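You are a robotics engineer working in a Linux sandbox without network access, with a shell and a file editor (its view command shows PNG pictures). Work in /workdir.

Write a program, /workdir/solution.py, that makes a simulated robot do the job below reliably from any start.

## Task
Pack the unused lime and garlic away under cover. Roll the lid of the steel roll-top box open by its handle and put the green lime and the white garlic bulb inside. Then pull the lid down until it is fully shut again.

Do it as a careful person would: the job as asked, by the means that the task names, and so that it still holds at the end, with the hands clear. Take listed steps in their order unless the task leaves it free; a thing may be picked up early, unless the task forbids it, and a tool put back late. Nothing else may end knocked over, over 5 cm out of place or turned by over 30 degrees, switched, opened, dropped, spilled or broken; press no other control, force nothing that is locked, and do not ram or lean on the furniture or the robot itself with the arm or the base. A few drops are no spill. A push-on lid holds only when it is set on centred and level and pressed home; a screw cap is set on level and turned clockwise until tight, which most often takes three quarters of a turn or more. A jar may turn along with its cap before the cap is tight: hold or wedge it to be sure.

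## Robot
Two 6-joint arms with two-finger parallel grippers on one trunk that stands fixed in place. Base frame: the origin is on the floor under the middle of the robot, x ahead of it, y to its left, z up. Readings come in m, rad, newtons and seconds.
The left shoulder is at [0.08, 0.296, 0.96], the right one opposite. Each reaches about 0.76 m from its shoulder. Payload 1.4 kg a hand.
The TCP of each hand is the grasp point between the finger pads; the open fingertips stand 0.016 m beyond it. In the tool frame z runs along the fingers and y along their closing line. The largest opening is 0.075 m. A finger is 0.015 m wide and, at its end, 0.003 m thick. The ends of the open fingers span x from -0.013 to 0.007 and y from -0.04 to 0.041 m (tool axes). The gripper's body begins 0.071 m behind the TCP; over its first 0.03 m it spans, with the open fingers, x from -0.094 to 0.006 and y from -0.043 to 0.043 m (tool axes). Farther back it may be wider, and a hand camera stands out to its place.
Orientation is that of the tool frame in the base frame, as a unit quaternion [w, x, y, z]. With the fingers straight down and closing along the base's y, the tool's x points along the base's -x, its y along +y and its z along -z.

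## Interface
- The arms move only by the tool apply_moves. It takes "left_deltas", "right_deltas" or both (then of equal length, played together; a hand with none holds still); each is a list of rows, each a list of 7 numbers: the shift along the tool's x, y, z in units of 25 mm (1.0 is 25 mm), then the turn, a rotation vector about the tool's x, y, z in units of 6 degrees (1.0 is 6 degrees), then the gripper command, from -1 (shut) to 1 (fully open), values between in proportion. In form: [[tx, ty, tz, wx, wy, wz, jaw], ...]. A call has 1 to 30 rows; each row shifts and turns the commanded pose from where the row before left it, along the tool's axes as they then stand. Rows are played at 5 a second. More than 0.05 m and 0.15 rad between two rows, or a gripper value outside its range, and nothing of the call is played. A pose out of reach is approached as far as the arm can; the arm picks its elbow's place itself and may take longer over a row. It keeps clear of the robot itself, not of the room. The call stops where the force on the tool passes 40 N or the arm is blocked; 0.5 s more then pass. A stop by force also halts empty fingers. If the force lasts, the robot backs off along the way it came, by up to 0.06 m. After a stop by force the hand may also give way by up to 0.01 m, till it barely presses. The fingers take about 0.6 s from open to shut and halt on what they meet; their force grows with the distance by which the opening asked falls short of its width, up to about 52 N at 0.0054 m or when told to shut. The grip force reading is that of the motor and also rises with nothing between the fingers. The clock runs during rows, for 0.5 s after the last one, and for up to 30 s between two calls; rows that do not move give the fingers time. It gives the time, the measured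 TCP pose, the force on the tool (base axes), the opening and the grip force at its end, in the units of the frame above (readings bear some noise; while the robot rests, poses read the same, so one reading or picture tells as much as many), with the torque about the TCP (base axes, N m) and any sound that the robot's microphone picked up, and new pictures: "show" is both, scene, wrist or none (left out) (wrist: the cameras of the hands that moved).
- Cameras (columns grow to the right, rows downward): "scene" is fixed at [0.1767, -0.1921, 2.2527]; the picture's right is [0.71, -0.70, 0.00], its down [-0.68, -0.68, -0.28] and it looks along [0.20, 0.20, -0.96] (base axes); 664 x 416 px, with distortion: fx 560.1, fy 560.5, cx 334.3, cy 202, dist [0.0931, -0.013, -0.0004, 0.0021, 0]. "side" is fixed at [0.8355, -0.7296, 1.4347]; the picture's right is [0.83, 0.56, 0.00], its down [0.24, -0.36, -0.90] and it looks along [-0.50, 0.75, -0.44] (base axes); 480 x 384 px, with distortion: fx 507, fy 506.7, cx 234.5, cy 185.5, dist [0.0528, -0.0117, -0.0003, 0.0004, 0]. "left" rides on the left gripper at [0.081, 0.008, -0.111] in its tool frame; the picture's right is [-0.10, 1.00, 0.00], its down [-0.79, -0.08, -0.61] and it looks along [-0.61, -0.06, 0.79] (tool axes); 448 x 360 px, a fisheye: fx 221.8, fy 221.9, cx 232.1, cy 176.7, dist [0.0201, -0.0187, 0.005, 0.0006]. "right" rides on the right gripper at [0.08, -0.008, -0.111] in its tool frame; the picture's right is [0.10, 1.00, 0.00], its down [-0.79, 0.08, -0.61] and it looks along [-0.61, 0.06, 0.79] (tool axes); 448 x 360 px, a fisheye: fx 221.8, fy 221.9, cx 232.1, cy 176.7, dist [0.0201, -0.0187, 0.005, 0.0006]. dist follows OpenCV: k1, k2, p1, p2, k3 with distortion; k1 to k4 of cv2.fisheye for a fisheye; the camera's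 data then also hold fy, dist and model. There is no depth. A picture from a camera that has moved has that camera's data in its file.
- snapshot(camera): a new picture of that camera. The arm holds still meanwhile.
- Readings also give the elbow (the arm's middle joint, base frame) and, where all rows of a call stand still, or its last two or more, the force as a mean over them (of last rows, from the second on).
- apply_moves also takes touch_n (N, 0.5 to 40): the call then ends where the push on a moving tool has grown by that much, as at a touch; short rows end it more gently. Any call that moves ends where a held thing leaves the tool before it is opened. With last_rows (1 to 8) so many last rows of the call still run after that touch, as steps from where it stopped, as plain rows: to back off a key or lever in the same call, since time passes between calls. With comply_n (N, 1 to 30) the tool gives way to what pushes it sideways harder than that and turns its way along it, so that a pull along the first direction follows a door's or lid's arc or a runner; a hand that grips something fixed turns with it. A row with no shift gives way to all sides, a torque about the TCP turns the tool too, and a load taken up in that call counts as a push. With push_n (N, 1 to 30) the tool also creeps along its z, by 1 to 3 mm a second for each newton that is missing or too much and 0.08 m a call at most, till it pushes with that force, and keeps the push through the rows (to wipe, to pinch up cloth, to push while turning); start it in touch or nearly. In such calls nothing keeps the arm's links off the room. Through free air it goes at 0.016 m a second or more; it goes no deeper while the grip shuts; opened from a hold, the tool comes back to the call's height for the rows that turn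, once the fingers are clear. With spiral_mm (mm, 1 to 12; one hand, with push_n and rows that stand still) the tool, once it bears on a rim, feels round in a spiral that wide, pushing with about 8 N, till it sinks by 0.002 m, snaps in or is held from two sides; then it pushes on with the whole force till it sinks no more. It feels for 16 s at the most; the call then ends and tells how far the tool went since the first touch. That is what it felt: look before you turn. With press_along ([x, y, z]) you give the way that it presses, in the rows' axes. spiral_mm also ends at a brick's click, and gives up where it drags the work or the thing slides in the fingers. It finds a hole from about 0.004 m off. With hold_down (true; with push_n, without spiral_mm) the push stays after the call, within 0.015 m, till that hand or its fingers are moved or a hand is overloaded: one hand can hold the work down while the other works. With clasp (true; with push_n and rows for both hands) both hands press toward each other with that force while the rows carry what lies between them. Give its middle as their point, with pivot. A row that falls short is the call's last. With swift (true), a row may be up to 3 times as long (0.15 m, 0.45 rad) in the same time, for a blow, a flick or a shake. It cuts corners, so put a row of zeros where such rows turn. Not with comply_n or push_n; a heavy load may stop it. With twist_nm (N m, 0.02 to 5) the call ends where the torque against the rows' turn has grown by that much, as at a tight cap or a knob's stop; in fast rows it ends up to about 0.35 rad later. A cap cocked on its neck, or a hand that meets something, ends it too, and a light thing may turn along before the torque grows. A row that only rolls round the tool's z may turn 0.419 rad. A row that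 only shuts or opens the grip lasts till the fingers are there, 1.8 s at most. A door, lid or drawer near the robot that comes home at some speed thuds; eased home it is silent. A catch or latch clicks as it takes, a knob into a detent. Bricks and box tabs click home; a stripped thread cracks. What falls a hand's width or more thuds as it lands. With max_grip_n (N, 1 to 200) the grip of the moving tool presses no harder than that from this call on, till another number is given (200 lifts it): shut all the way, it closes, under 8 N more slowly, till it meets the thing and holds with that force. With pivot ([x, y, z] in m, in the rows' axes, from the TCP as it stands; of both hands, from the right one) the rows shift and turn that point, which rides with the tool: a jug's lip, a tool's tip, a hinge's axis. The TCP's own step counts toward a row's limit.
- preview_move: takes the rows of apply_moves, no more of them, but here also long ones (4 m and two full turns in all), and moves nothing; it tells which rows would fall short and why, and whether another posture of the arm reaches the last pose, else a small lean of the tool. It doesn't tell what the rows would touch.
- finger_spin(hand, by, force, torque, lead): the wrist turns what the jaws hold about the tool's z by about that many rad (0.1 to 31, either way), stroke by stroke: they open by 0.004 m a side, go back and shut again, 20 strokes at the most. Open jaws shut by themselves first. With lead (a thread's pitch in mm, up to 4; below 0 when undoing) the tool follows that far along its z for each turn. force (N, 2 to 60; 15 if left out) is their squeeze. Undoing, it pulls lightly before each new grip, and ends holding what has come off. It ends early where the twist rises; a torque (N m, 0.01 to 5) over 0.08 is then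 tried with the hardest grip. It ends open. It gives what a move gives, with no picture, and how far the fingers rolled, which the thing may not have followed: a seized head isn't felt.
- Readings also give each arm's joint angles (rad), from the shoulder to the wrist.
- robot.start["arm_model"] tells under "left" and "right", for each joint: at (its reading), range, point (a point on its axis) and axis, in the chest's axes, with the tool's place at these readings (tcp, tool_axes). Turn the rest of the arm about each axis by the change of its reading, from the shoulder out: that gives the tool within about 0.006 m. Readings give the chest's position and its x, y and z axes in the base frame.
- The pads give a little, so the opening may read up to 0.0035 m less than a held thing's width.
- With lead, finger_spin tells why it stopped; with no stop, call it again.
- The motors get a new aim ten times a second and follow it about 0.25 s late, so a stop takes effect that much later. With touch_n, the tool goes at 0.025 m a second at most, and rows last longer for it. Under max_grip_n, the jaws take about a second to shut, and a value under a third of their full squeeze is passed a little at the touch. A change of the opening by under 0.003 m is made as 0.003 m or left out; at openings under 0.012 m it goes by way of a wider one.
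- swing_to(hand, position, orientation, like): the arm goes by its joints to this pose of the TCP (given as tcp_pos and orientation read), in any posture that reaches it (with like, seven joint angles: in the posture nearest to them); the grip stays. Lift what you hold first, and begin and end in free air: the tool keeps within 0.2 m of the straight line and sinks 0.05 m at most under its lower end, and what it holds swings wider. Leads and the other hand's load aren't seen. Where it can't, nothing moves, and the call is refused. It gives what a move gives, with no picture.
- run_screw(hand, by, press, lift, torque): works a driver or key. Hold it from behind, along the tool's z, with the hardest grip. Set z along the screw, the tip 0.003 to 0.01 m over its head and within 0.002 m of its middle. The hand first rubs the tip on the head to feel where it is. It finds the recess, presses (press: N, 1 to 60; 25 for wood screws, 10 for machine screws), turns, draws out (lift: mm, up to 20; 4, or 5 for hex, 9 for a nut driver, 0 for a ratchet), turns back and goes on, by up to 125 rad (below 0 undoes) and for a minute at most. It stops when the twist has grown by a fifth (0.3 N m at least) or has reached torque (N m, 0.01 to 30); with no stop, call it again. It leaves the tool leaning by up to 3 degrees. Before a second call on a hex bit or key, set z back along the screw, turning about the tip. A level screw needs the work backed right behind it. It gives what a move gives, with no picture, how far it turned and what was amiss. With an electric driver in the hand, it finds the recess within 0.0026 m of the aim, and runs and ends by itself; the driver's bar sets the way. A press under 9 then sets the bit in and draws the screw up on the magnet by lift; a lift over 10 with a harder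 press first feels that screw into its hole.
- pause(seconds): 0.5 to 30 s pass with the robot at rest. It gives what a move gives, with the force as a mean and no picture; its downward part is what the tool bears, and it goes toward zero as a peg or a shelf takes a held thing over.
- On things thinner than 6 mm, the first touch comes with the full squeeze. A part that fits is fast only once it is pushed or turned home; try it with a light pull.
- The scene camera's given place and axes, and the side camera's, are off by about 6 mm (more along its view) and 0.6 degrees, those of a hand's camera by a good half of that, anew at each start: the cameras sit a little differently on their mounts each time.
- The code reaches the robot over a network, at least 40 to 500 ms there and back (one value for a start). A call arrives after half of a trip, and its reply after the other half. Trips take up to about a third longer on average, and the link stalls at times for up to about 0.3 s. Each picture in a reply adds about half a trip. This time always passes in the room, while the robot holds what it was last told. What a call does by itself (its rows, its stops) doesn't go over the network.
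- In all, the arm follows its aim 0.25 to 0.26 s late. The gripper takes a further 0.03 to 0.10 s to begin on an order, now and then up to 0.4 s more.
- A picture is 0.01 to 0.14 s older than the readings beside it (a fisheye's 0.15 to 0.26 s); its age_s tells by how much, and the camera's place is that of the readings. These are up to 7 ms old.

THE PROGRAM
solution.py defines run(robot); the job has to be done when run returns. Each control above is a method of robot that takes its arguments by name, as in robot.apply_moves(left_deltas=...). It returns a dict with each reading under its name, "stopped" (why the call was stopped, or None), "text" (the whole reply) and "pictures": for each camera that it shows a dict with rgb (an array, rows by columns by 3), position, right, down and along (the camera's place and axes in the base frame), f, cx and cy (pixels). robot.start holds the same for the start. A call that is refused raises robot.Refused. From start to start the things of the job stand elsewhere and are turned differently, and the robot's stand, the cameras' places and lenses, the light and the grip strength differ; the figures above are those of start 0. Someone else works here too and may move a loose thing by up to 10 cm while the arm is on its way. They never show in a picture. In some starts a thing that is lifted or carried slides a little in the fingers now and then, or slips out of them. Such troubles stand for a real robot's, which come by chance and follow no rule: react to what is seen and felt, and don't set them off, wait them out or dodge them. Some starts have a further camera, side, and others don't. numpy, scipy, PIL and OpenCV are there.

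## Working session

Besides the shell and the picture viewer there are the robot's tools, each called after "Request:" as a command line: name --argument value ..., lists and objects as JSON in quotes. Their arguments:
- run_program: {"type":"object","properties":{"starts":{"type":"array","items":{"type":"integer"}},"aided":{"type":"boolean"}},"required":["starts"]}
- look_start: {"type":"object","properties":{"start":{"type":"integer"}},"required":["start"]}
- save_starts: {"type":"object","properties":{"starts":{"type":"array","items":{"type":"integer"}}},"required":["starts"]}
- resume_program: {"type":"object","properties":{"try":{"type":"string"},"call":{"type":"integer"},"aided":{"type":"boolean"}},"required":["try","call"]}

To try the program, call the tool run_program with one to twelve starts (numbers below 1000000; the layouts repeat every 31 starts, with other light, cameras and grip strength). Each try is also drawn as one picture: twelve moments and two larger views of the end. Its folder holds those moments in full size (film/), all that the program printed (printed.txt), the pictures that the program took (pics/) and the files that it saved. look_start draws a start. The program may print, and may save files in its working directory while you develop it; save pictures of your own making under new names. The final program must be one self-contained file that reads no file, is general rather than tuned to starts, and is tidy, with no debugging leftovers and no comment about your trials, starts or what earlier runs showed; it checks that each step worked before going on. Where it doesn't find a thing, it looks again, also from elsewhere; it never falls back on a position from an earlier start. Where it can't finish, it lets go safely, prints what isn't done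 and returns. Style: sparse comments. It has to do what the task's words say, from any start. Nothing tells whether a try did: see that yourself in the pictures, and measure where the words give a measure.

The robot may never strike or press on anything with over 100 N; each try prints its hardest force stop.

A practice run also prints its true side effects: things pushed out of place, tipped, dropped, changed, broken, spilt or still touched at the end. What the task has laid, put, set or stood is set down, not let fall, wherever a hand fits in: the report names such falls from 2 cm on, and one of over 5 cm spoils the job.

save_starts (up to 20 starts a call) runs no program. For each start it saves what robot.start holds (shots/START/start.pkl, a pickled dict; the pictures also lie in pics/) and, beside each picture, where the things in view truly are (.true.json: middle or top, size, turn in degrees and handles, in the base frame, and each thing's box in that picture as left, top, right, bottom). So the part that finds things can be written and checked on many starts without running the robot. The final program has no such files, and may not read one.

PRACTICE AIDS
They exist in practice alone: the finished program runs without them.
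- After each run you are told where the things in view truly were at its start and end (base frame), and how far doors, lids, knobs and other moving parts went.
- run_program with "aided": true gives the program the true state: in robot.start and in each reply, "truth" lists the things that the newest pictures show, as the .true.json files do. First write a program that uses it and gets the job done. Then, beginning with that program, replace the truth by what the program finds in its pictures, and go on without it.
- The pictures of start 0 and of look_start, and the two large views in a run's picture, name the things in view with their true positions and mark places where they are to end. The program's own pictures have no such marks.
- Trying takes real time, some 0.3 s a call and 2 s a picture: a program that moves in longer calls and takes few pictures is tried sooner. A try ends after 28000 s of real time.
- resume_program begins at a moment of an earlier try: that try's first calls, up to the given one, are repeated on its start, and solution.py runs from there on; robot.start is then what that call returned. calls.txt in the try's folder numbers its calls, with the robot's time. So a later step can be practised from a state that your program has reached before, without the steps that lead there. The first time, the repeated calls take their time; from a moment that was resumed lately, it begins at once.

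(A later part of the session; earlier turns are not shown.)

```bash
cd /workdir && wc -l src/*.py dev/*.py && cat src/a_base.py src/b_box.py
```

```text
  254 src/a_base.py
  133 src/b_box.py
  112 src/c_things.py
  182 src/d_arm.py
  371 src/e_job.py
   76 dev/box.py
   26 dev/cam.py
   15 dev/crops.py
   98 dev/debug.py
   30 dev/e1.py
   41 dev/e2.py
   61 dev/e3.py
   13 dev/fitk.py
   30 dev/hand0.py
   11 dev/k1.py
   56 dev/kin.py
   59 dev/lib0.py
   20 dev/load.py
   10 dev/mont.py
   16 dev/summ.py
   13 dev/t1.py
   10 dev/t10.py
    9 dev/t11.py
   10 dev/t2.py
   31 dev/t3.py
   15 dev/t4.py
   10 dev/t5.py
    9 dev/t6.py
   13 dev/t7.py
   19 dev/t8.py
   12 dev/t9.py
    9 dev/tq.py
  127 dev/vis.py
 1901 total
"""Roll the steel box open, put the lime and the garlic inside, and pull the lid shut.

All planning is done in the frame of the scene picture. Each hand finds itself in
that frame by matching the counter's grain, which removes the error of its readings.
"""
import copy

import cv2
import numpy as np
from scipy.optimize import least_squares
from scipy.spatial.transform import Rotation

X, Y, Z = np.eye(3)
DEG = np.pi / 180
COUNTER = 0.91
AREA = (0.2, 1.0, -0.6, 0.6)
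CELL = 0.002
MAX_OPENING = 0.075


class Unfinished(Exception):
    pass


def norm(v):
    return np.linalg.norm(v, axis=-1)


def unit(v):
    return v / norm(v)[..., None]


def rot(v):
    return Rotation.from_rotvec(v).as_matrix()


def rotvec(R):
    return Rotation.from_matrix(R).as_rotvec()


def turn(axis, angle):
    return rot(np.multiply.outer(np.ravel(angle), axis)).reshape(*np.shape(angle), 3, 3)


def pointing(heading, pitch, roll=0.0):
    """Tool axes for fingers that point along a heading, pitched below the level."""
    return turn(Z, heading) @ turn(Y, np.pi / 2 + pitch) @ turn(Z, roll)


def lattice(*axes):
    return np.stack(np.meshgrid(*axes, indexing="ij"), -1).reshape(-1, len(axes))


AROUND = unit(np.delete(lattice(*[(-1, 0, 1)] * 3), 13, 0))


def climb(score, start, step, halvings):
    moves = lattice(*[(0, -1, 1)] * len(step))
    best, step = np.array(start, float), np.array(step, float)
    for _ in range(40):
        tries = best + moves * step
        values = score(tries)
        best = tries[values.argmax()]
        if values.argmax() == 0:
            step, halvings = step / 2, halvings - 1
            if not halvings:
                break
    return best, values.max()


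def through(*poses, step=0.012, angle=0.06):
    """Poses on the straight ways from one pose to the next, without the first."""
    path = []
    for (p, R), (goal, axes) in zip(poses, poses[1:]):
        spin = rotvec(R.T @ axes)
        n = max(1, int(np.ceil(max(norm(goal - p) / step, norm(spin) / angle))))
        path += [(p + s * (goal - p), R @ rot(s * spin)) for s in np.arange(1, n + 1) / n]
    return path


def stacked(poses):
    return tuple(np.array(part) for part in zip(*poses))


def backed(pose, back, up=0.0):
    return pose[0] - back * pose[1][..., 2] + up * Z, pose[1]


def plus(pose, change):
    return pose[0] + change[0], change[1] @ pose[1]


def minus(pose, change):
    return pose[0] - change[0], change[1].T @ pose[1]


# Pictures

def blur(image, sigma):
    return cv2.GaussianBlur(image, (0, 0), sigma)


def ramp(v, low, high):
    return np.clip((v - low) / (high - low), 0, 1)


def sample(image, uv):
    flat = np.clip(uv, -1e4, 1e4).astype(np.float32).reshape(-1, 2)
    n = len(flat)
    flat = np.vstack([flat, np.zeros((-n % 1024, 2), np.float32)]).reshape(-1, 1024, 2)
    out = cv2.remap(image, flat, None, cv2.INTER_LINEAR, borderMode=cv2.BORDER_REPLICATE)
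    return out.reshape(-1, *image.shape[2:])[:n].reshape(*uv.shape[:-1], *image.shape[2:])


def plane(z):
    xs, ys = np.arange(*AREA[:2], CELL), np.arange(*AREA[2:], CELL)
    return np.stack(np.broadcast_arrays(xs[:, None], ys[None], z), -1)


class View:
    def __init__(self, pic):
        self.rgb = np.asarray(pic["rgb"], np.float32)
        self.origin = np.array(pic["position"], float)
        self.axes = rot(rotvec(np.array([pic["right"], pic["down"], pic["along"]]).T))
        self.focal = np.array([pic["f"], pic.get("fy", pic["f"])], float)
        self.centre = np.array([pic["cx"], pic["cy"]], float)
        self.dist = np.r_[pic.get("dist", []), np.zeros(5)]
        self.fisheye = pic.get("model") == "fisheye"
        self.grey = np.log(self.rgb.mean(2) + 12)
        self.free = np.zeros(self.grey.shape, np.float32)
        self.free[2:-2, 2:-2] = 1
        if self.fisheye:
            pixels = np.dstack(np.indices(self.grey.shape)[::-1])
            self.free[norm((pixels - self.centre) / self.focal) > 1.0] = 0

    def corrected(self, centre, change):
        """The same picture from a camera that is turned about centre and shifted."""
        other, (shift, R) = copy.copy(self), change
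        other.origin, other.axes = R @ (self.origin - centre) + centre + shift, R @ self.axes
        return other

    def project(self, points):
        x, y, z = np.moveaxis((points - self.origin) @ self.axes, -1, 0)
        k = self.dist
        if self.fisheye:
            r = np.hypot(x, y) + 1e-9
            a = np.arctan2(r, z)
            b = np.minimum(a * a, 2.0)
            s = a * (1 + b * (k[0] + b * (k[1] + b * (k[2] + b * k[3])))) / r
            u, v = x * s, y * s
        else:
            x, y = x / np.maximum(z, 1e-3), y / np.maximum(z, 1e-3)
            r = np.minimum(x * x + y * y, 1.5)
            s = 1 + r * (k[0] + r * (k[1] + r * k[4]))
            u = x * s + 2 * k[2] * x * y + k[3] * (r + 2 * x * x)
            v = y * s + k[2] * (r + 2 * y * y) + 2 * k[3] * x * y
        return np.stack([u, v], -1) * self.focal + self.centre

    def without(self, solids):
        """The same view with these convex solids masked out."""
        other = copy.copy(self)
        other.free = self.free.copy()
        for corners in solids:
            uv = np.clip(self.project(corners), -3000, 3000).round().astype(np.int32)
            cv2.fillConvexPoly(other.free, cv2.convexHull(uv), 0)
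        return other

    def edge_field(self, sigma):
        smooth = blur(self.grey, 0.7)
        g = (cv2.Scharr(smooth, -1, 1, 0) + 1j * cv2.Scharr(smooth, -1, 0, 1)) / 32
        field = self.free * g * g / (np.abs(g) ** 2 + 0.07 ** 2)
        return blur(np.dstack([field.real, field.imag]).astype(np.float32), sigma)

    def edge_support(self, field, edges):
        """How well the picture's edges run along short segments, -1 to 1 for each."""
        uv = self.project(edges)
        mid = uv.mean(-2)
        du, dv = np.moveaxis(uv[..., 1, :] - uv[..., 0, :], -1, 0)
        f = sample(field, mid)
        along = (f[..., 0] * (dv * dv - du * du) - 2 * f[..., 1] * du * dv) / (du * du + dv * dv + 1e-9)
        return along * sample(self.free, mid)


class Counter:
    """A map of the counter's grain, in which a camera can be placed."""
    PATCH = 11

    def __init__(self, scene):
        self.points = plane(COUNTER)
        self.valid, self.map = self.grain(scene, 0.3)

    def grain(self, view, sigma):
        uv = view.project(self.points)
        valid = (sample(view.free, uv) > 0.9) & (unit(self.points - view.origin)[..., 2] < -0.27)
        values, weight = sample(blur(view.grey, sigma), uv), valid.astype(np.float32)

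        def smooth(v, s):
            return blur(v * weight, s) / (blur(weight, s) + 1e-4)

        band = smooth(values, 0.9) - smooth(values, 4.0)
        return valid, weight * np.clip(band / np.sqrt(smooth(band * band, 6.0) + 0.015 ** 2), -2, 2)

    def matches(self, view, reach):
        valid, seen = self.grain(view, 0.8)
        n, edge = self.PATCH, self.PATCH + reach
        whole = cv2.blur((valid & self.valid).astype(np.float32), (2 * n + 1,) * 2) > 0.8
        cells = np.argwhere(whole[edge:-edge:6, edge:-edge:6]) * 6 + edge
        cells = cells[np.argsort(norm(self.points[tuple(cells.T)] - view.origin))[:500]]
        pairs = []
        for i, j in cells:
            score = cv2.matchTemplate(self.map[i - edge:i + edge + 1, j - edge:j + edge + 1],
                                      seen[i - n:i + n + 1, j - n:j + n + 1], cv2.TM_CCOEFF_NORMED)
            a, b = np.unravel_index(score.argmax(), score.shape)
            if score[a, b] < 0.45 or not (0 < a < 2 * reach and 0 < b < 2 * reach):
                continue
            s = score[a - 1:a + 2, b - 1:b + 2]
            slope = np.array([s[2, 1] - s[0, 1], s[1, 2] - s[1, 0]]) / 2
            twist = (s[0, 2] + s[2, 0] - s[0, 0] - s[2, 2]) / 4
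            bend = np.array([[2 * s[1, 1] - s[0, 1] - s[2, 1], twist], [twist, 2 * s[1, 1] - s[1, 0] - s[1, 2]]])
            low, high = np.linalg.eigvalsh(bend)
            if low > max(0.2 * high, 1e-3):
                shift = np.array([a, b]) - reach + np.linalg.solve(bend, slope)
                pairs.append([self.points[i, j], self.points[i, j] + np.r_[shift * CELL, 0]])
        return np.reshape(pairs, (-1, 2, 3)).transpose(1, 0, 2)

    def register(self, view, centre, spread):
        """The shift, and the turn about centre, that put the view on the map; None if unsure."""
        x = np.zeros(6)
        for reach, tol in ((22, 0.004), (8, 0.002), (4, 0.0015)):
            R = rot(x[3:])
            guess = view.corrected(centre, (x[:3], R))
            seen, places = self.matches(guess, reach)
            if len(seen) < 10:
                return None
            rays = (seen - guess.origin) @ R

            def miss(x):
                spin = rot(x[3:])
                origin, d = spin @ (view.origin - centre) + centre + x[:3], rays @ spin.T
                return (origin + d * ((COUNTER - origin[2]) / d[:, 2:]) - places)[:, :2]

            def cost(x, good):
                return np.r_[miss(x)[good].ravel() / tol, x / np.repeat(spread, 3)]

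            shift = places - seen
            agree = norm(shift[:, None] - shift) < 0.004 + 0.12 * np.minimum(norm(seen[:, None] - seen), 0.08)
            good = agree[agree.sum(1).argmax()]
            for _ in range(3):
                x = least_squares(cost, x, args=(good,), loss="soft_l1", x_scale=np.repeat(spread, 3)).x
                good = norm(miss(x)) < 1.5 * tol
        sure = good.sum() >= max(18, 0.5 * len(good)) and norm(x[:3]) < 0.06 and norm(x[3:]) < 12 * DEG
        return (x[:3], rot(x[3:])) if sure else None


# The box

def segments(path, n):
    path = np.array(path, float)
    along = np.r_[0, np.cumsum(norm(np.diff(path, axis=0)))]
    s = (np.arange(n) + 0.5) / n * along[-1]
    return np.stack([np.stack([np.interp(s + d, along, c) for c in path.T], -1) for d in (-0.001, 0.001)], 1)


def meet(*distances):
    """Signed distance to the overlap of regions that meet at right angles."""
    d = np.stack(np.broadcast_arrays(*distances), -1)
    return norm(np.maximum(d, 0)) + np.minimum(d.max(-1), 0)


class Box:
    """Its frame lies on the counter under the lid's axis: x to the back, y along the axis."""
    RADIUS, BACK, HALF, FLOOR = 0.175, 0.087, 0.19, 0.01
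    BAR, BAR_ANGLE, BAR_HALF = 0.2055, 12 * DEG, 0.055
    OPEN = 78 * DEG
    SURE = 0.36

    def __init__(self, pose, lid=0.0):
        self.pose, self.lid = np.array(pose[:3]), lid
        self.yaw, self.origin, self.axes = pose[2], np.r_[pose[:2], COUNTER], turn(Z, pose[2])

    def world(self, points):
        return np.asarray(points) @ self.axes.T + self.origin

    def local(self, points):
        return (points - self.origin) @ self.axes

    @classmethod
    def arc(cls, radius, angle, y=0.0):
        return np.stack(np.broadcast_arrays(-radius * np.cos(angle), y, cls.FLOOR + radius * np.sin(angle)), -1)

    @classmethod
    def profile(cls, radius, y):
        return np.vstack([cls.arc(radius, np.linspace(0, np.pi / 2, 13), y), (cls.BACK, y, cls.FLOOR + radius)])

    @classmethod
    def body_edges(cls):
        rims = [segments(cls.profile(0.172, y), 30) for y in (-0.19, -0.18, 0.18, 0.19)]
        lines = [segments([(x, -0.175, z), (x, 0.175, z)], n)
                 for x, z, n in ((0.002, 0.181, 30), (0.089, 0.181, 20), (-0.169, cls.FLOOR, 30))]
        return np.vstack(rims + lines)

    @classmethod
    def handle_edges(cls, lid):
        half = [(0.172, cls.BAR_HALF), (cls.BAR - 0.007, cls.BAR_HALF), (cls.BAR, cls.BAR_HALF - 0.007)]
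        path = half + [(r, -y) for r, y in half[::-1]]
        return segments([cls.arc(r, lid + cls.BAR_ANGLE, y) for r, y in path], 24)

    def bar(self, lid, y):
        return self.world(self.arc(self.BAR, lid + self.BAR_ANGLE, y))

    def lid_for(self, bar):
        x, _, z = self.local(bar)
        return np.arctan2(z - self.FLOOR, -x) - self.BAR_ANGLE

    def corners(self):
        return self.world(lattice((-self.RADIUS, self.BACK), (-self.HALF, self.HALF), [0]))

    def solids(self):
        def section(y):
            return np.vstack([self.profile(self.RADIUS + 0.004, y), (self.BACK, y, 0), (-self.RADIUS - 0.004, y, 0)])

        ys = np.linspace(-self.HALF - 0.004, self.HALF + 0.004, 13)
        return [self.world(np.vstack([section(a), section(b)])) for a, b in zip(ys, ys[1:])]

    def on_floor(self, points):
        x, y, _ = np.moveaxis(self.local(points), -1, 0)
        return (x > -0.171) & (x < self.BACK) & (np.abs(y) < self.HALF)

    def distance(self, points, handle=True):
        """Distance to the walls, the top and the lid; the floor counts as ground."""
        x, y, z = np.moveaxis(self.local(points), -1, 0)
        y, z = np.abs(y), z - self.FLOOR

        def to_rod(radius, angle):
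            return np.hypot(x + radius * np.cos(angle), z - radius * np.sin(angle))

        outline = np.where(x < 0, np.hypot(x, np.maximum(z, 0)) - self.RADIUS, meet(x - self.BACK, z - self.RADIUS))
        angle = np.clip(np.arctan2(np.maximum(z, 0), -x), self.lid, self.lid + np.pi / 2)
        parts = [meet(outline, np.abs(y - self.HALF + 0.005) - 0.005),
                 meet(to_rod(0.169, angle) - 0.002, y - self.HALF),
                 meet(np.abs(z - 0.172) - 0.003, -x, x - self.BACK, y - self.HALF),
                 meet(np.abs(x - self.BACK) - 0.003, z - self.RADIUS, y - self.HALF)]
        if handle:
            parts.append(meet(to_rod(self.BAR - 0.008, self.lid + self.BAR_ANGLE) - 0.012, y - self.BAR_HALF - 0.004))
        return np.min(parts, 0)


def box_scorer(view, edges, sigma):
    """Scores box poses given as x, y, yaw and height."""
    field = view.edge_field(sigma)

    def score(poses):
        points = edges.reshape(-1, 3) @ turn(Z, poses[:, 2]).transpose(0, 2, 1)
        points += (poses[:, [0, 1, 3]] + COUNTER * Z)[:, None]
        return view.edge_support(field, points.reshape(len(poses), -1, 2, 3)).mean(-1)

    return score


def find_box(view, near=None):
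    """Pose (x, y, yaw, height error) and score of the best match, anywhere or near a known pose."""
    edges = Box.body_edges()
    if near is None:
        poses = lattice(np.arange(0.42, 0.95, 0.012), np.arange(-0.36, 0.36, 0.012), np.arange(-36, 37, 4) * DEG, [0])
        edges, seeds, rise = np.vstack([edges, Box.handle_edges(0.0)]), 12, 0.012
    else:
        span = np.arange(-12, 13) * 0.01
        poses = lattice(span, span, np.arange(-20, 21, 4) * DEG, [0]) + np.r_[near, 0]
        seeds, rise = 5, 0.0
    coarse = box_scorer(view, edges[::4], 3.0)
    medium, fine = box_scorer(view, edges[::2], 1.8), box_scorer(view, edges, 0.8)
    values = np.concatenate([coarse(part) for part in np.array_split(poses, 20)])
    starts = [] if near is None else [np.r_[near, 0]]
    for _ in range(seeds):
        seed = poses[values.argmax()]
        values[np.abs((poses - seed) * (1, 1, 0.2, 0)).max(1) < 0.02] = -1
        starts.append(climb(medium, seed, (0.004, 0.004, 0.02, rise), 2)[0])
    return max((climb(fine, s, (0.002, 0.002, 0.01, rise / 2), 4) for s in starts), key=lambda found: found[1])


def lid_support(view, box, angles):
    edges = box.world(np.array([Box.handle_edges(a) for a in angles]))
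    support = view.edge_support(view.edge_field(1.5 if view.fisheye else 0.8), edges)
    posts = np.r_[:5, -5:0]
    return 0.5 * support.mean(1) + 0.5 * support[:, posts].mean(1)
```

```bash
cd /workdir && cat src/c_things.py src/d_arm.py
```

```text
# The lime and the garlic

def green(view):
    """How green each pixel is, and a map that steps up by about one at the rim of a green thing."""
    r, g, b = np.moveaxis(blur(view.rgb, 0.7) + 4, -1, 0)
    likeness = ramp(np.log(g / r), -0.15, 0.0) * ramp(np.log(g / b), 0.2, 0.5) * ramp(g, 15, 30)
    return likeness, likeness + np.minimum(np.log(g * g / (r * b)), 0.9) / 0.7


def white(view):
    rgb = blur(view.rgb, 1.2 if view.fisheye else 0.7) + 8
    return ramp(rgb.min(2) / rgb.max(2), 0.45, 0.6) * ramp(rgb.mean(2), 40, 70), np.log(rgb[..., 2]) / 0.33


class Thing:
    """An ellipsoid of one colour that lies on the counter or on the box's floor."""
    SURE = 0.5

    def __init__(self, name, radii, colour):
        self.name, self.radii, self.colour = name, np.array(radii), colour
        self.pos, self.yaw = None, 0.0

    def distance(self, points):
        return norm(points - self.pos) - self.radii[0]

    def solids(self):
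        return [self.pos + (self.radii[0] + 0.005) * AROUND]

    def grasp(self, axes):
        return self.pos - 0.003 * unit(axes[..., 2] * (1, 1, 0)), axes

    def centres(self, xy, box):
        points = np.c_[xy, np.full(len(xy), COUNTER + self.radii[2])]
        return points + np.outer(box.on_floor(points), Box.FLOOR * Z)

    def outline(self, view, centres, yaws, n):
        """Middles of the silhouettes and the spokes from there to their rims."""
        shape = turn(Z, yaws) * self.radii
        eye = np.einsum("nij,ni->nj", shape, view.origin - centres) / self.radii ** 2
        far = np.maximum(norm(eye), 1.2)[:, None]
        across = unit(np.cross(eye, (0.03, 0.02, 1)))
        down = np.cross(unit(eye), across)
        angles = np.arange(n)[:, None] * 2 * np.pi / n
        ring = (across[:, None] * np.cos(angles) + down[:, None] * np.sin(angles)) * np.sqrt(1 - far ** -2)[..., None]
        return centres + np.einsum("nij,nj->ni", shape, unit(eye) / far), ring @ shape.transpose(0, 2, 1)

    def scorer(self, view, box, n, gap):
        likeness, relief = (np.float32(image) for image in self.colour(view))

        def score(places):
            middle, spokes = self.outline(view, self.centres(places[:, :2], box), places[:, 2], n)
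            core, inner, outer = (view.project(middle[:, None] + k * spokes) for k in (0.45, 1 - gap, 1 + gap))
            seen = sample(view.free, inner) * sample(view.free, outer)
            steps = seen * np.tanh(sample(relief, inner) - sample(relief, outer))
            weakest = (steps + 0.7 * (1 - seen)).reshape(len(places), 4, -1).mean(2).min(1)
            rim = 0.7 * steps.sum(1) / np.maximum(seen.sum(1), 0.7 * n) + 0.3 * weakest
            return rim * sample(likeness * view.free, core).mean(1)

        return score

    def find(self, view, box, reach=None):
        """Position, yaw and score of the best match, anywhere or within reach of the last position."""
        if reach is None:
            places = lattice(np.arange(0.25, 0.85, 0.006), np.arange(-0.52, 0.52, 0.006), [0])
        else:
            span = np.arange(-reach, reach + 0.001, 0.004)
            places = lattice(self.pos[0] + span, self.pos[1] + span, [self.yaw])
        centres = self.centres(places[:, :2], box)
        room = box.distance(centres, handle=False) > 0.5 * self.radii[2]
        room &= ~box.on_floor(centres) | (box.lid > 30 * DEG)
        values = np.where(room, self.scorer(view, box, 12, 0.25)(places), -1)
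        medium, fine, found = self.scorer(view, box, 32, 0.15), self.scorer(view, box, 48, 0.08), []
        for _ in range(3):
            seed = places[values.argmax()].copy()
            values[norm(places[:, :2] - seed[:2]) < 0.025] = -1
            yaws = np.arange(0, np.pi, 0.5) if self.radii[0] > self.radii[1] else [0]
            best = max((climb(fine, climb(medium, np.r_[seed[:2], a], (0.003, 0.003, 0), 1)[0], (0.002, 0.002, 0.2), 3)
                        for a in yaws), key=lambda f: f[1])[0]
            found.append((self.centres(best[None, :2], box)[0], best[2], medium(best[None])[0]))
        return max(found, key=lambda f: f[2])


class Bowl:
    RADIUS, HEIGHT = 0.075, 0.068

    def __init__(self, xy):
        self.xy = xy

    @classmethod
    def find_all(cls, view):
        rgb = view.rgb + 8
        pale = np.float32(ramp(rgb.min(2) / rgb.max(2), 0.5, 0.72) * ramp(rgb.mean(2), 70, 130)) * view.free
        field = view.edge_field(1.2)
        angles = np.arange(32)[:, None] * np.pi / 16 + (-0.01, 0.01)
        rim = cls.RADIUS * np.stack([np.cos(angles), np.sin(angles), 0 * angles], -1)
        tops = lattice(np.arange(0.3, 0.8, 0.005), np.arange(-0.6, 0.6, 0.005), [COUNTER + cls.HEIGHT])
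        inner = view.project(tops[:, None] + 0.8 * rim[::2, 0])
        seen = np.maximum(sample(view.free, inner).mean(1), 0.35)
        filled = np.flatnonzero(sample(pale, inner).mean(1) > 0.75 * seen)
        scores = np.array([view.edge_support(field, tops[i] + rim).mean() / seen[i] for i in filled])
        bowls = []
        for top in tops[filled[np.argsort(-scores)[:np.sum(scores > 0.3)]]]:
            if all(norm(top[:2] - bowl.xy) > 2 * cls.RADIUS for bowl in bowls):
                bowls.append(cls(top[:2]))
        return bowls

    def distance(self, points):
        return meet(norm(points[..., :2] - self.xy) - self.RADIUS, points[..., 2] - COUNTER - self.HEIGHT)

    def solids(self):
        return [np.r_[self.xy, COUNTER + self.HEIGHT / 2] + (self.RADIUS + 0.01) * AROUND]


# The arms

class Chain:
    """An arm's kinematics in the angles yaw, lift, elbow, wrist pitch, wrist yaw and roll."""

    def __init__(self, model, chest):
        points, axes = np.array(model["point"]) + chest, np.array(model["axis"])
        wrist = points[6] + axes[6] * ((points[5] - points[6]) @ axes[6])
        tcp, tool = np.array(model["tcp"]) + chest, rot(rotvec(np.array(model["tool_axes"]).T))
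        self.base = np.r_[points[0, :2], points[1, 2]]
        self.links = norm(np.diff([self.base, points[1], points[3], points[4], wrist], axis=0))
        self.offset = (tcp - wrist) @ tool
        moving = [0, 1, 3, 4, 5, 6]
        self.limits = np.array(model["range"])[moving]
        self.limits[1:5] += (self.solve(tcp, tool) - np.array(model["at"])[moving])[1:5, None]
        self.limits[2, 0] = 0.15

    def solve(self, p, R):
        stub, upper, fore, link = self.links
        w = p - R @ self.offset - self.base
        yaw = np.arctan2(w[..., 1], w[..., 0])
        M = turn(Z, -yaw) @ R
        pitch = np.arctan2(M[..., 0, 2], M[..., 2, 2]) % (2 * np.pi)
        r, h = norm(w[..., :2]) - stub - link * np.sin(pitch), w[..., 2] - link * np.cos(pitch)
        elbow = np.arccos(np.clip((r * r + h * h - upper ** 2 - fore ** 2) / (2 * upper * fore), -1, 1))
        lift = np.arctan2(r, h) - np.arctan2(fore * np.sin(elbow), upper + fore * np.cos(elbow))
        return np.stack([yaw, lift, elbow, pitch - lift - elbow, np.arcsin(np.clip(-M[..., 1, 2], -1, 1)),
                         np.arctan2(M[..., 1, 0], M[..., 1, 1])], -1)

    def slack(self, q):
        return np.minimum(q - self.limits[:, 0], self.limits[:, 1] - q).min(-1)

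    def forward(self, q):
        """The tool's pose, the joints from shoulder to wrist, and the wrist yaw's axis."""
        R = turn(Z, q[..., 0])
        joints = [self.base + self.links[0] * R[..., 0]]
        for i in (1, 2, 3):
            R = R @ turn(Y, q[..., i])
            joints.append(joints[-1] + self.links[i] * R[..., 2])
        tool = R @ turn(X, q[..., 4]) @ turn(Z, q[..., 5])
        return (joints[-1] + tool @ self.offset, tool), joints, R[..., 0]

    def torques(self, q, force):
        (p, R), joints, yaw_axis = self.forward(q)
        across = turn(Z, q[0])[:, 1]
        axes = [Z, across, across, across, yaw_axis, R[:, 2]]
        return np.cross(axes, p - np.array([self.base, *joints, joints[-1]])) @ force


class Arm:
    """Poses are (position, axes) in the scene's frame, except for reading and command."""
    STIFFNESS = np.array([80, 80, 80, 10, 10, 10])
    FOLDED = np.array([-0.45, 1.7, 1.25])
    TIP_BALLS, GRIPPER_BALLS = 4, 16

    def __init__(self, robot, side):
        self.robot, self.side, self.sign = robot, side, 1 if side == "left" else -1
        self.chain = Chain(robot.start["arm_model"][side], np.array(robot.start["chest position"]))
        self.reply = robot.start
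        self.command, self.opening = self.reading, min(self.width, MAX_OPENING)
        self.error = self.lag = np.zeros(3), np.eye(3)

    @property
    def reading(self):
        quaternion = np.roll(self.reply[self.side + "_orientation"], -1)
        return np.array(self.reply[self.side + "_tcp_pos"]), Rotation.from_quat(quaternion).as_matrix()

    @property
    def width(self):
        return self.reply[self.side + "_width"]

    @property
    def pose(self):
        return plus(self.reading, self.error)

    @property
    def goal(self):
        return plus(plus(self.command, self.lag), self.error)

    @property
    def rest(self):
        return self.pose_at(np.r_[0.7 * self.sign, self.FOLDED, 0, 0])

    def angles(self, pose):
        return self.chain.solve(*minus(pose, self.error))

    def pose_at(self, q):
        return plus(self.chain.forward(q)[0], self.error)

    def sweep(self, corners):
        """Poses on the way through these joint angles."""
        legs = [np.linspace(a, b, 2 + int(np.abs(b - a).max() / 0.06))[1:] for a, b in zip(corners, corners[1:])]
        return list(zip(*self.pose_at(np.vstack(legs))))

    def balls(self, pose, opening):
        """Centres and radii of spheres that cover fingers, hand, camera, wrist and arm."""
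        h = opening / 2
        half = [(-0.003, h + 0.001, 0.008, 0.009), (-0.008, h + 0.003, -0.012, 0.012), (-0.015, h + 0.007, -0.035, 0.017)]
        half += [(x, h + 0.012, -0.062, 0.017) for x in (-0.01, -0.043, -0.077)]
        half += [(x, 0.022, -0.085, 0.028) for x in (-0.02, -0.068)]
        hand = [(x, way * y, z, r) for x, y, z, r in half for way in (1, -1)]
        hand = np.array(hand + [(-0.043, 0, -0.125, 0.032), (0.03, 0, -0.123, 0.015), (0.09, 0, -0.121, 0.02)])
        _, (shoulder, elbow, bend, wrist), yaw_axis = self.chain.forward(self.angles(pose))
        limbs = [wrist, wrist + 0.062 * yaw_axis, *np.linspace(bend, elbow, 6), *np.linspace(elbow, shoulder, 5)[1:]]
        centres = [pose[0][..., None, :] + hand[:, :3] @ np.swapaxes(pose[1], -1, -2), np.stack(limbs, -2) + self.error[0]]
        return np.concatenate(centres, -2), np.r_[hand[:, 3], 0.032, np.full(len(limbs) - 1, 0.04)]

    def solids(self, count=None, margin=0.006):
        centres, radii = self.balls(self.pose, self.width)
        return (centres[:, None] + (radii[:, None, None] + margin) * AROUND)[:count]

    def play(self, commands, still=2, **options):
        """Send commanded poses as rows. False if the robot stopped short."""
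        jaw, rows = 2 * self.opening / MAX_OPENING - 1, []
        for p, R in through(self.command, *commands, step=0.03, angle=0.12):
            here, axes = self.command
            rows.append([*((p - here) @ axes / 0.025).tolist(), *(rotvec(axes.T @ R) / (6 * DEG)).tolist(), jaw])
            self.command = p, R
        rows += [[0, 0, 0, 0, 0, 0, jaw]] * still
        for i in range(0, len(rows), 30):
            self.reply = self.robot.apply_moves(**{self.side + "_deltas": rows[i:i + 30]}, **options)
            if self.reply["stopped"]:
                self.command, self.lag = self.reading, (np.zeros(3), np.eye(3))
                return False
        return True

    def follow(self, poses):
        return self.play([minus(minus(pose, self.error), self.lag) for pose in poses])

    def move(self, *poses, step=0.012):
        return self.follow(through(self.goal, *poses, step=step))

    def trim(self):
        """Take the way that the tool trails its command into account from here on."""
        (p, R), (aim, axes) = self.reading, self.command
        self.lag = p - aim, R @ axes.T

    def settle(self, pose, tolerance=0.004):
        """Go to a pose in free air and make up for what the soft joints leave over."""
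        for _ in range(3):
            if not self.move(pose):
                return False
            if norm(self.pose[0] - pose[0]) > 0.03:
                return False
            self.trim()
            if norm(self.pose[0] - pose[0]) < tolerance:
                break
        return True

    def push(self, pose, force):
        """Aim past a pose by as much as the soft joints need to give this force there."""
        q = self.angles(pose)
        aim = self.chain.forward(q + self.chain.torques(q, force) / self.STIFFNESS)[0]
        self.lag = np.zeros(3), np.eye(3)
        return self.play(through(self.command, aim, step=0.006))

    def unload(self):
        self.lag = np.zeros(3), np.eye(3)
        self.play([self.reading])

    def grip(self, force):
        self.opening = 0.0
        self.play([], still=8, max_grip_n=force)

    def release(self, opening):
        self.opening = opening
        self.play([], still=5)

    def look(self):
        view = View(self.robot.snapshot(camera=self.side)["pictures"][self.side])
        return view.corrected(self.reading[0], self.error).without(self.solids(self.GRIPPER_BALLS, 0.0))

    def locate(self, counter, clutter):
        """Look, and correct the hand's pose by the counter's grain. Gives the view and whether that worked."""
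        view, centre = self.look(), self.pose[0]
        change = counter.register(view.without(clutter), centre, (0.02, 0.08))
        if change is None:
            return view, False
        self.error = plus(self.error, change)
        return view.corrected(centre, change), True
```

```bash
cd /workdir && cat src/e_job.py
```

```text
# The job

class Job:
    BAR_OPENING, BAR_GRIP, THING_GRIP = 0.036, 30, 15
    LIFT, DOORSTEP, DEEP_ENOUGH = 0.028, -0.225, -0.125

    def __init__(self, robot):
        self.robot = robot
        self.arms = [Arm(robot, "left"), Arm(robot, "right")]
        self.things = [Thing("lime", (0.0285, 0.024, 0.023), green), Thing("garlic", (0.028, 0.028, 0.019), white)]
        self.box, self.counter, self.bowls, self.height_error = None, None, [], 0.0
        self.lid_arm = self.lid_error = None

    def obstacles(self, *ignored):
        found = [self.box, *self.bowls, *(thing for thing in self.things if thing.pos is not None)]
        return [obstacle for obstacle in found if obstacle is not None and obstacle not in ignored]

    def clutter(self):
        return [solid for obstacle in self.obstacles() for solid in obstacle.solids()]

    def scene(self):
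        view = View(self.robot.snapshot(camera="scene")["pictures"]["scene"])
        view.origin[2] -= self.height_error
        return view.without([solid for arm in self.arms for solid in arm.solids()])

    def other_views(self):
        """New pictures of the counter, each from elsewhere or with less in the way."""
        for arm in self.arms:
            self.park(arm)
        yield self.scene()
        for heading in (-0.45, 0.15):
            for arm in self.arms:
                self.travel(arm, arm.pose_at(np.r_[heading * arm.sign, -0.3, 1.35, 1.55, 0, 0]))
                view, _ = arm.locate(self.counter, self.clutter())
                self.park(arm)
                yield view

    def survey(self):
        view = self.scene()
        pose, score = find_box(view)
        if score > Box.SURE:
            self.box, self.height_error = Box(pose), pose[3]
            view.origin[2] -= self.height_error
        self.counter = Counter(view.without(self.clutter()))
        if self.box is None:
            found = (find_box(other) for other in self.other_views())
            self.box = next((Box(pose) for pose, score in found if score > Box.SURE), None)
        if self.box is None:
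            raise Unfinished("the box was not found")
        self.bowls = Bowl.find_all(view.without(self.box.solids()))
        for thing in self.things:
            self.spot(thing, view) or self.search(thing)

    def spot(self, thing, view, reach=None):
        pos, yaw, score = thing.find(view, self.box, reach)
        if score > Thing.SURE:
            thing.pos, thing.yaw = pos, yaw
        return score > Thing.SURE

    def search(self, thing):
        if not any(self.spot(thing, view) for view in self.other_views()):
            thing.pos = None

    def watch_box(self):
        """Look where the box stands now, and give the picture."""
        view = self.scene()
        pose, score = find_box(view, self.box.pose)
        if score > 0.6 * Box.SURE:
            self.box = Box(pose, self.box.lid)
        return view

    def watch_lid(self, view):
        angles = np.r_[self.box.lid, np.arange(0, Box.OPEN, DEG)]
        support = lid_support(view, self.box, angles)
        best = support.argmax()
        if support[best] > support[np.abs(angles - self.box.lid) < 4 * DEG].max() + 0.25:
            self.box.lid = angles[best]

    def clearance(self, arm, pose, opening, *targets):
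        """Least gap between the arm and all but its targets. Joints near their stops count as a small gap."""
        centres, radii = arm.balls(pose, opening)
        height = centres[..., 2] - COUNTER - (Box.FLOOR * self.box.on_floor(centres) if self.box else 0)
        height[..., -1] = 1
        if targets:
            height[..., :Arm.TIP_BALLS] += 0.03
        gaps = np.min([height, *(obstacle.distance(centres) for obstacle in self.obstacles(*targets))], 0) - radii
        return np.minimum(gaps.min(-1), 0.15 * arm.chain.slack(arm.angles(pose)))

    def travel(self, arm, goal, opening=None):
        """Go by the joints, folding the arm on the way where that keeps it clear."""
        def cost(path):
            gaps = self.clearance(arm, stacked(path), max(arm.opening, arm.width))
            return np.sum(np.maximum(0.035 - gaps, 0) ** 2) + 1e-5 * len(path)

        arm.opening = arm.opening if opening is None else opening
        for _ in range(3):
            start, end = arm.angles(arm.goal), arm.angles(goal)
            out, back = (np.r_[q[0], Arm.FOLDED, q[4:]] for q in (start, end))
            if arm.follow(min((arm.sweep([start, *via, end]) for via in ([], [out], [back], [out, back])), key=cost)):
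                return
            arm.move(backed(arm.pose, 0.03, 0.02))
        raise Unfinished(f"the {arm.side} arm is blocked")

    def park(self, arm):
        if norm(arm.goal[0] - arm.rest[0]) > 0.03:
            self.travel(arm, arm.rest)

    def raise_hands(self):
        for arm in self.arms:
            p, R = arm.pose
            for z in np.arange(COUNTER + 0.12, p[2] + 0.01, -0.01):
                lifted = np.r_[p[:2], z], R
                if arm.chain.slack(arm.angles(lifted)) > 0.05:
                    arm.move(lifted, step=0.025)
                    break
            arm.follow(arm.sweep([arm.angles(arm.goal), arm.angles(arm.rest)]))

    # The lid

    def handle_grasp(self, arm, lid):
        """The bar lies flat between the pads, so it can turn there. The hand is as steep as its reach allows."""
        p = self.box.bar(lid, 0.015 * arm.sign)
        R = pointing(self.box.yaw, np.arange(45, -20, -0.5) * DEG, arm.sign * np.pi / 2)
        return p, R[np.minimum(arm.angles((p, R))[:, 2], 0.55).argmax()]

    def widest(self, arm):
        """The widest lid angle short of the stop that this arm reaches."""
        angles = np.arange(Box.OPEN - 3 * DEG, 0, -DEG)
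        return next((lid for lid in angles if arm.chain.slack(arm.angles(self.handle_grasp(arm, lid))) > 0.3), 0.0)

    def choose_lid_arm(self):
        def merit(arm):
            widest = self.widest(arm)
            arc = [self.handle_grasp(arm, lid) for lid in np.linspace(0, widest, 5)]
            gap = self.clearance(arm, stacked(arc + [backed(arc[0], 0.05)]), self.BAR_OPENING, self.box).min()
            return min(gap, 0.015) + 0.1 * widest - 0.05 * norm(arc[0][0] - arm.chain.base)

        return max(self.arms, key=merit)

    def take_handle(self):
        arm = self.lid_arm = self.lid_arm or self.choose_lid_arm()
        for other in self.arms:
            if other is not arm:
                self.park(other)

        def grasp():
            return self.handle_grasp(arm, self.box.lid)

        for depth in (0.0, 0.0, 0.008, -0.006, 0.014):
            known = self.lid_error is not None
            arm.error = self.lid_error or arm.error
            self.travel(arm, backed(grasp(), 0.09, 0.02), self.BAR_OPENING)
            known or arm.locate(self.counter, self.clutter())
            planned = grasp()[0]
            self.watch_box()
            if norm(grasp()[0] - planned) > 0.02:
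                continue
            if arm.settle(backed(grasp(), 0.045)):
                known or arm.locate(self.counter, self.clutter())
                if arm.settle(backed(grasp(), 0.035)) and arm.settle(backed(grasp(), -depth)):
                    arm.grip(self.BAR_GRIP)
                    if self.holds_bar():
                        if not known:
                            self.lid_error = arm.error = grasp()[0] - arm.reading[0], arm.error[1]
                        self.box.lid = self.box.lid_for(arm.pose[0])
                        return
            self.leave_handle()
        raise Unfinished("the handle could not be gripped")

    def holds_bar(self):
        return 0.004 < self.lid_arm.width < 0.014

    def leave_handle(self):
        arm = self.lid_arm
        arm.unload()
        arm.release(self.BAR_OPENING)
        arm.move(backed(arm.pose, 0.05), backed(arm.pose, 0.09, 0.02))

    def roll(self, target, force):
        """One step along the lid's arc. Gives the force for the next step, or None if the step failed."""
        arm, box = self.lid_arm, self.box
        way = np.sign(target - box.lid)
        tangent = unit(box.bar(target + way * DEG, 0) - box.bar(target, 0))
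        moved = arm.push(self.handle_grasp(arm, target), force * tangent)
        box.lid = box.lid_for(arm.pose[0])
        if moved and self.holds_bar():
            return np.clip(force + 0.5 * (way * (target - box.lid) / DEG - 1), 0, 10)
        return None

    def roll_open(self):
        """Roll up to the stop, or until the lid's rear edge meets something and the box begins to give way."""
        force, place, goal = 2.0, None, self.widest(self.lid_arm)
        for _ in range(30):
            if force is None or self.box.lid > goal - DEG:
                break
            watched = self.box.lid > 50 * DEG
            if watched:
                self.watch_box()
                self.box.lid = self.box.lid_for(self.lid_arm.pose[0])
                place = self.box.corners() if place is None else place
                if norm(self.box.corners() - place).max() > 0.006:
                    break
            force = self.roll(min(self.box.lid + (3 if watched else 6) * DEG, goal), force)

    def roll_shut(self):
        force = 2.0
        for _ in range(40):
            before = self.box.lid
            force = self.roll(before - np.clip(before / 3, 2.5 * DEG, 6 * DEG), force)
            if force is None or (before < 2.5 * DEG and self.box.lid > before - 0.25 * DEG and force > 3):
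                break

    def open_lid(self):
        for _ in range(3):
            self.take_handle()
            self.roll_open()
            self.lid_arm.unload()
            self.watch_box()
            self.box.lid = self.box.lid_for(self.lid_arm.pose[0])
            self.leave_handle()
            self.park(self.lid_arm)
            self.watch_lid(self.watch_box())
            if self.box.lid > 56 * DEG:
                return
        raise Unfinished("the lid does not open far enough")

    def shut_lid(self):
        for _ in range(3):
            self.take_handle()
            self.roll_shut()
            self.leave_handle()
            self.watch_box()
            view, _ = self.lid_arm.locate(self.counter, self.clutter())
            self.watch_lid(view)
            self.park(self.lid_arm)
            self.watch_lid(self.watch_box())
            if self.box.lid < 2 * DEG:
                return
        raise Unfinished("the lid does not shut")

    # The lime and the garlic

    def is_packed(self, thing):
        if thing.pos is None:
            return False
        return self.box.on_floor(thing.pos) and self.box.local(thing.pos)[0] > self.DEEP_ENOUGH

    def plan_place(self, arm, thing):
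        x, y, heading, pitch = lattice(np.arange(-0.115, -0.069, 0.005), np.arange(-0.1, 0.11, 0.025),
                                       np.arange(-36, 37, 12) * DEG, np.arange(38, 47, 4) * DEG).T
        pose = self.box.world(np.c_[x, y, 0 * x + Box.FLOOR + thing.radii[2]]), pointing(self.box.yaw + heading, pitch)
        gap = np.min([self.clearance(arm, backed(pose, *way), MAX_OPENING, thing)
                      for way in ((0, 0), (0, 0.005), (0.04, 0), (0.08, 0))], 0)
        side = np.sign(self.box.local(thing.pos)[1])
        cost = -np.minimum(gap, 0.018) + 0.35 * np.maximum(-0.08 - x, 0) + 0.04 * np.abs(y - 0.075 * side)
        cost += 0.003 * np.abs(arm.angles(pose)[:, 4]) - 0.005 * pitch
        best = cost.argmin()
        return cost[best], (pose[0][best], pose[1][best])

    def plan_grasp(self, arm, thing):
        bearing = np.arctan2(*(thing.pos - arm.chain.base)[1::-1])
        heading, pitch = lattice(bearing + np.arange(-72, 73, 6) * DEG, np.array([40, 44, 48, 54, 62, 72]) * DEG).T
        pose = thing.grasp(pointing(heading, pitch))
        gap = np.min([self.clearance(arm, backed(pose, *way), MAX_OPENING, thing)
                      for way in ((0, 0), (0, self.LIFT), (0.04, 0), (0.075, 0.03))], 0)
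        cost = -np.minimum(gap, 0.025) + 0.005 * np.abs(heading - bearing) + 0.02 * np.abs(pitch - 47 * DEG)
        cost += 1.2 * (thing.radii[0] - thing.radii[1]) * np.sin(heading - thing.yaw) ** 2
        best = cost.argmin()
        return cost[best], pose[1][best]

    def plan_carry(self, arm, thing, grasp, place):
        """A low way over the counter and in through the box's front."""
        def at_depth(pose, x, direction, up):
            p = pose[0] + direction * (x - self.box.local(pose[0])[0]) / (direction @ self.box.axes[:, 0])
            return p + up * Z, pose[1]

        def cost(way):
            path = stacked(through(*way))
            gaps = self.clearance(arm, path, 2 * thing.radii[1], thing)
            for obstacle in self.obstacles(thing):
                gaps = np.minimum(gaps, obstacle.distance(path[0]) - thing.radii[0])
            onto_floor = np.diff(self.box.on_floor(path[0])).any() and len(way) == 2
            return 0.02 - min(gaps.min(), 0.02) + 0.05 * np.maximum(0.02 - gaps, 0).sum() + 2e-5 * len(gaps) + onto_floor

        forward, inward = self.box.axes[:, 0], place[1][:, 2] * (1, 1, 0)
        start, end = backed(grasp, 0, self.LIFT), backed(place, 0, 0.008)
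        inside, door = (at_depth(place, x, inward, self.LIFT - Box.FLOOR) for x in (-0.15, self.DOORSTEP))
        clear = at_depth(start, min(self.box.local(grasp[0])[0], self.DOORSTEP - 0.01), forward, 0)
        vias = [[], [door], [clear, door], [clear, (clear[0], door[1]), door]]
        vias += [[backed(start, 0, 0.06), backed(clear, 0, 0.06), backed(door, 0, 0.06), door]]
        ways = [[start, end]] + [[start, *via, inside, end] for via in vias]
        return min(((cost(way), way) for way in ways), key=lambda option: option[0])

    def plan(self, thing):
        options = []
        for arm in self.arms:
            grasp_cost, axes = self.plan_grasp(arm, thing)
            place_cost, place = self.plan_place(arm, thing)
            carry_cost, _ = self.plan_carry(arm, thing, thing.grasp(axes), place)
            options.append((grasp_cost + place_cost + carry_cost + 0.02 * norm(thing.pos - arm.chain.base), thing, arm, axes))
        return min(options, key=lambda option: option[0])

    def pick(self, arm, thing, axes):
        """Close in, looking on the way. False if the thing has gone elsewhere or isn't gripped."""
        planned = thing.pos
        self.travel(arm, backed(thing.grasp(axes), 0.075, 0.03), MAX_OPENING)
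        for way in ((0.075, 0.03), (0.052, 0.004)):
            if not arm.settle(backed(thing.grasp(axes), *way)):
                return False
            view, _ = arm.locate(self.counter, self.clutter())
            if not self.spot(thing, view, 0.03) or norm(thing.pos - planned) > 0.015:
                return False
        if not (arm.settle(backed(thing.grasp(axes), 0.04)) and arm.settle(thing.grasp(axes))):
            return False
        arm.grip(self.THING_GRIP)
        return self.holds_thing(arm)

    @staticmethod
    def holds_thing(arm):
        return arm.opening == 0 and 0.03 < arm.width < 0.068

    def carry(self, arm, thing):
        _, place = self.plan_place(arm, thing)
        _, way = self.plan_carry(arm, thing, arm.pose, place)
        for leg in (way[:1], way[1:-2], way[-2:-1], way[-1:]):
            if leg and not (arm.move(*leg) and arm.settle(leg[-1]) and self.holds_thing(arm)):
                break
        thing.pos = thing.centres(arm.pose[0][None, :2], self.box)[0]

    def set_down(self, arm, thing):
        """Lower until the ground holds the hand back."""
        p, R = arm.pose
        rest = thing.centres(p[None, :2], self.box)[0], R
        for depth in (0.014, 0.024, 0.034):
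            if not arm.move(backed(rest, 0, -depth), step=0.005) or arm.pose[0][2] > arm.goal[0][2] + 0.008:
                break
        arm.unload()

    def let_go(self, arm, thing):
        if self.holds_thing(arm):
            self.set_down(arm, thing)
        if arm.width > 0.03:
            arm.release(MAX_OPENING)
        arm.move(backed(arm.goal, 0.06), backed(arm.goal, 0.09, 0.01))

    def pack(self):
        for _ in range(12):
            loose = [thing for thing in self.things if thing.pos is not None and not self.is_packed(thing)]
            if not loose:
                return
            _, thing, arm, axes = min(map(self.plan, loose), key=lambda option: option[0])
            if self.pick(arm, thing, axes):
                self.carry(arm, thing)
            self.let_go(arm, thing)
            seen = self.spot(thing, arm.look(), 0.05)
            self.park(arm)
            view = self.watch_box()
            if not (self.spot(thing, view, 0.02) or seen or self.spot(thing, view)):
                self.search(thing)

    def run(self):
        self.raise_hands()
        self.survey()
        self.open_lid()
        self.pack()
        self.shut_lid()


def run(robot):
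    Job(robot).run()
```

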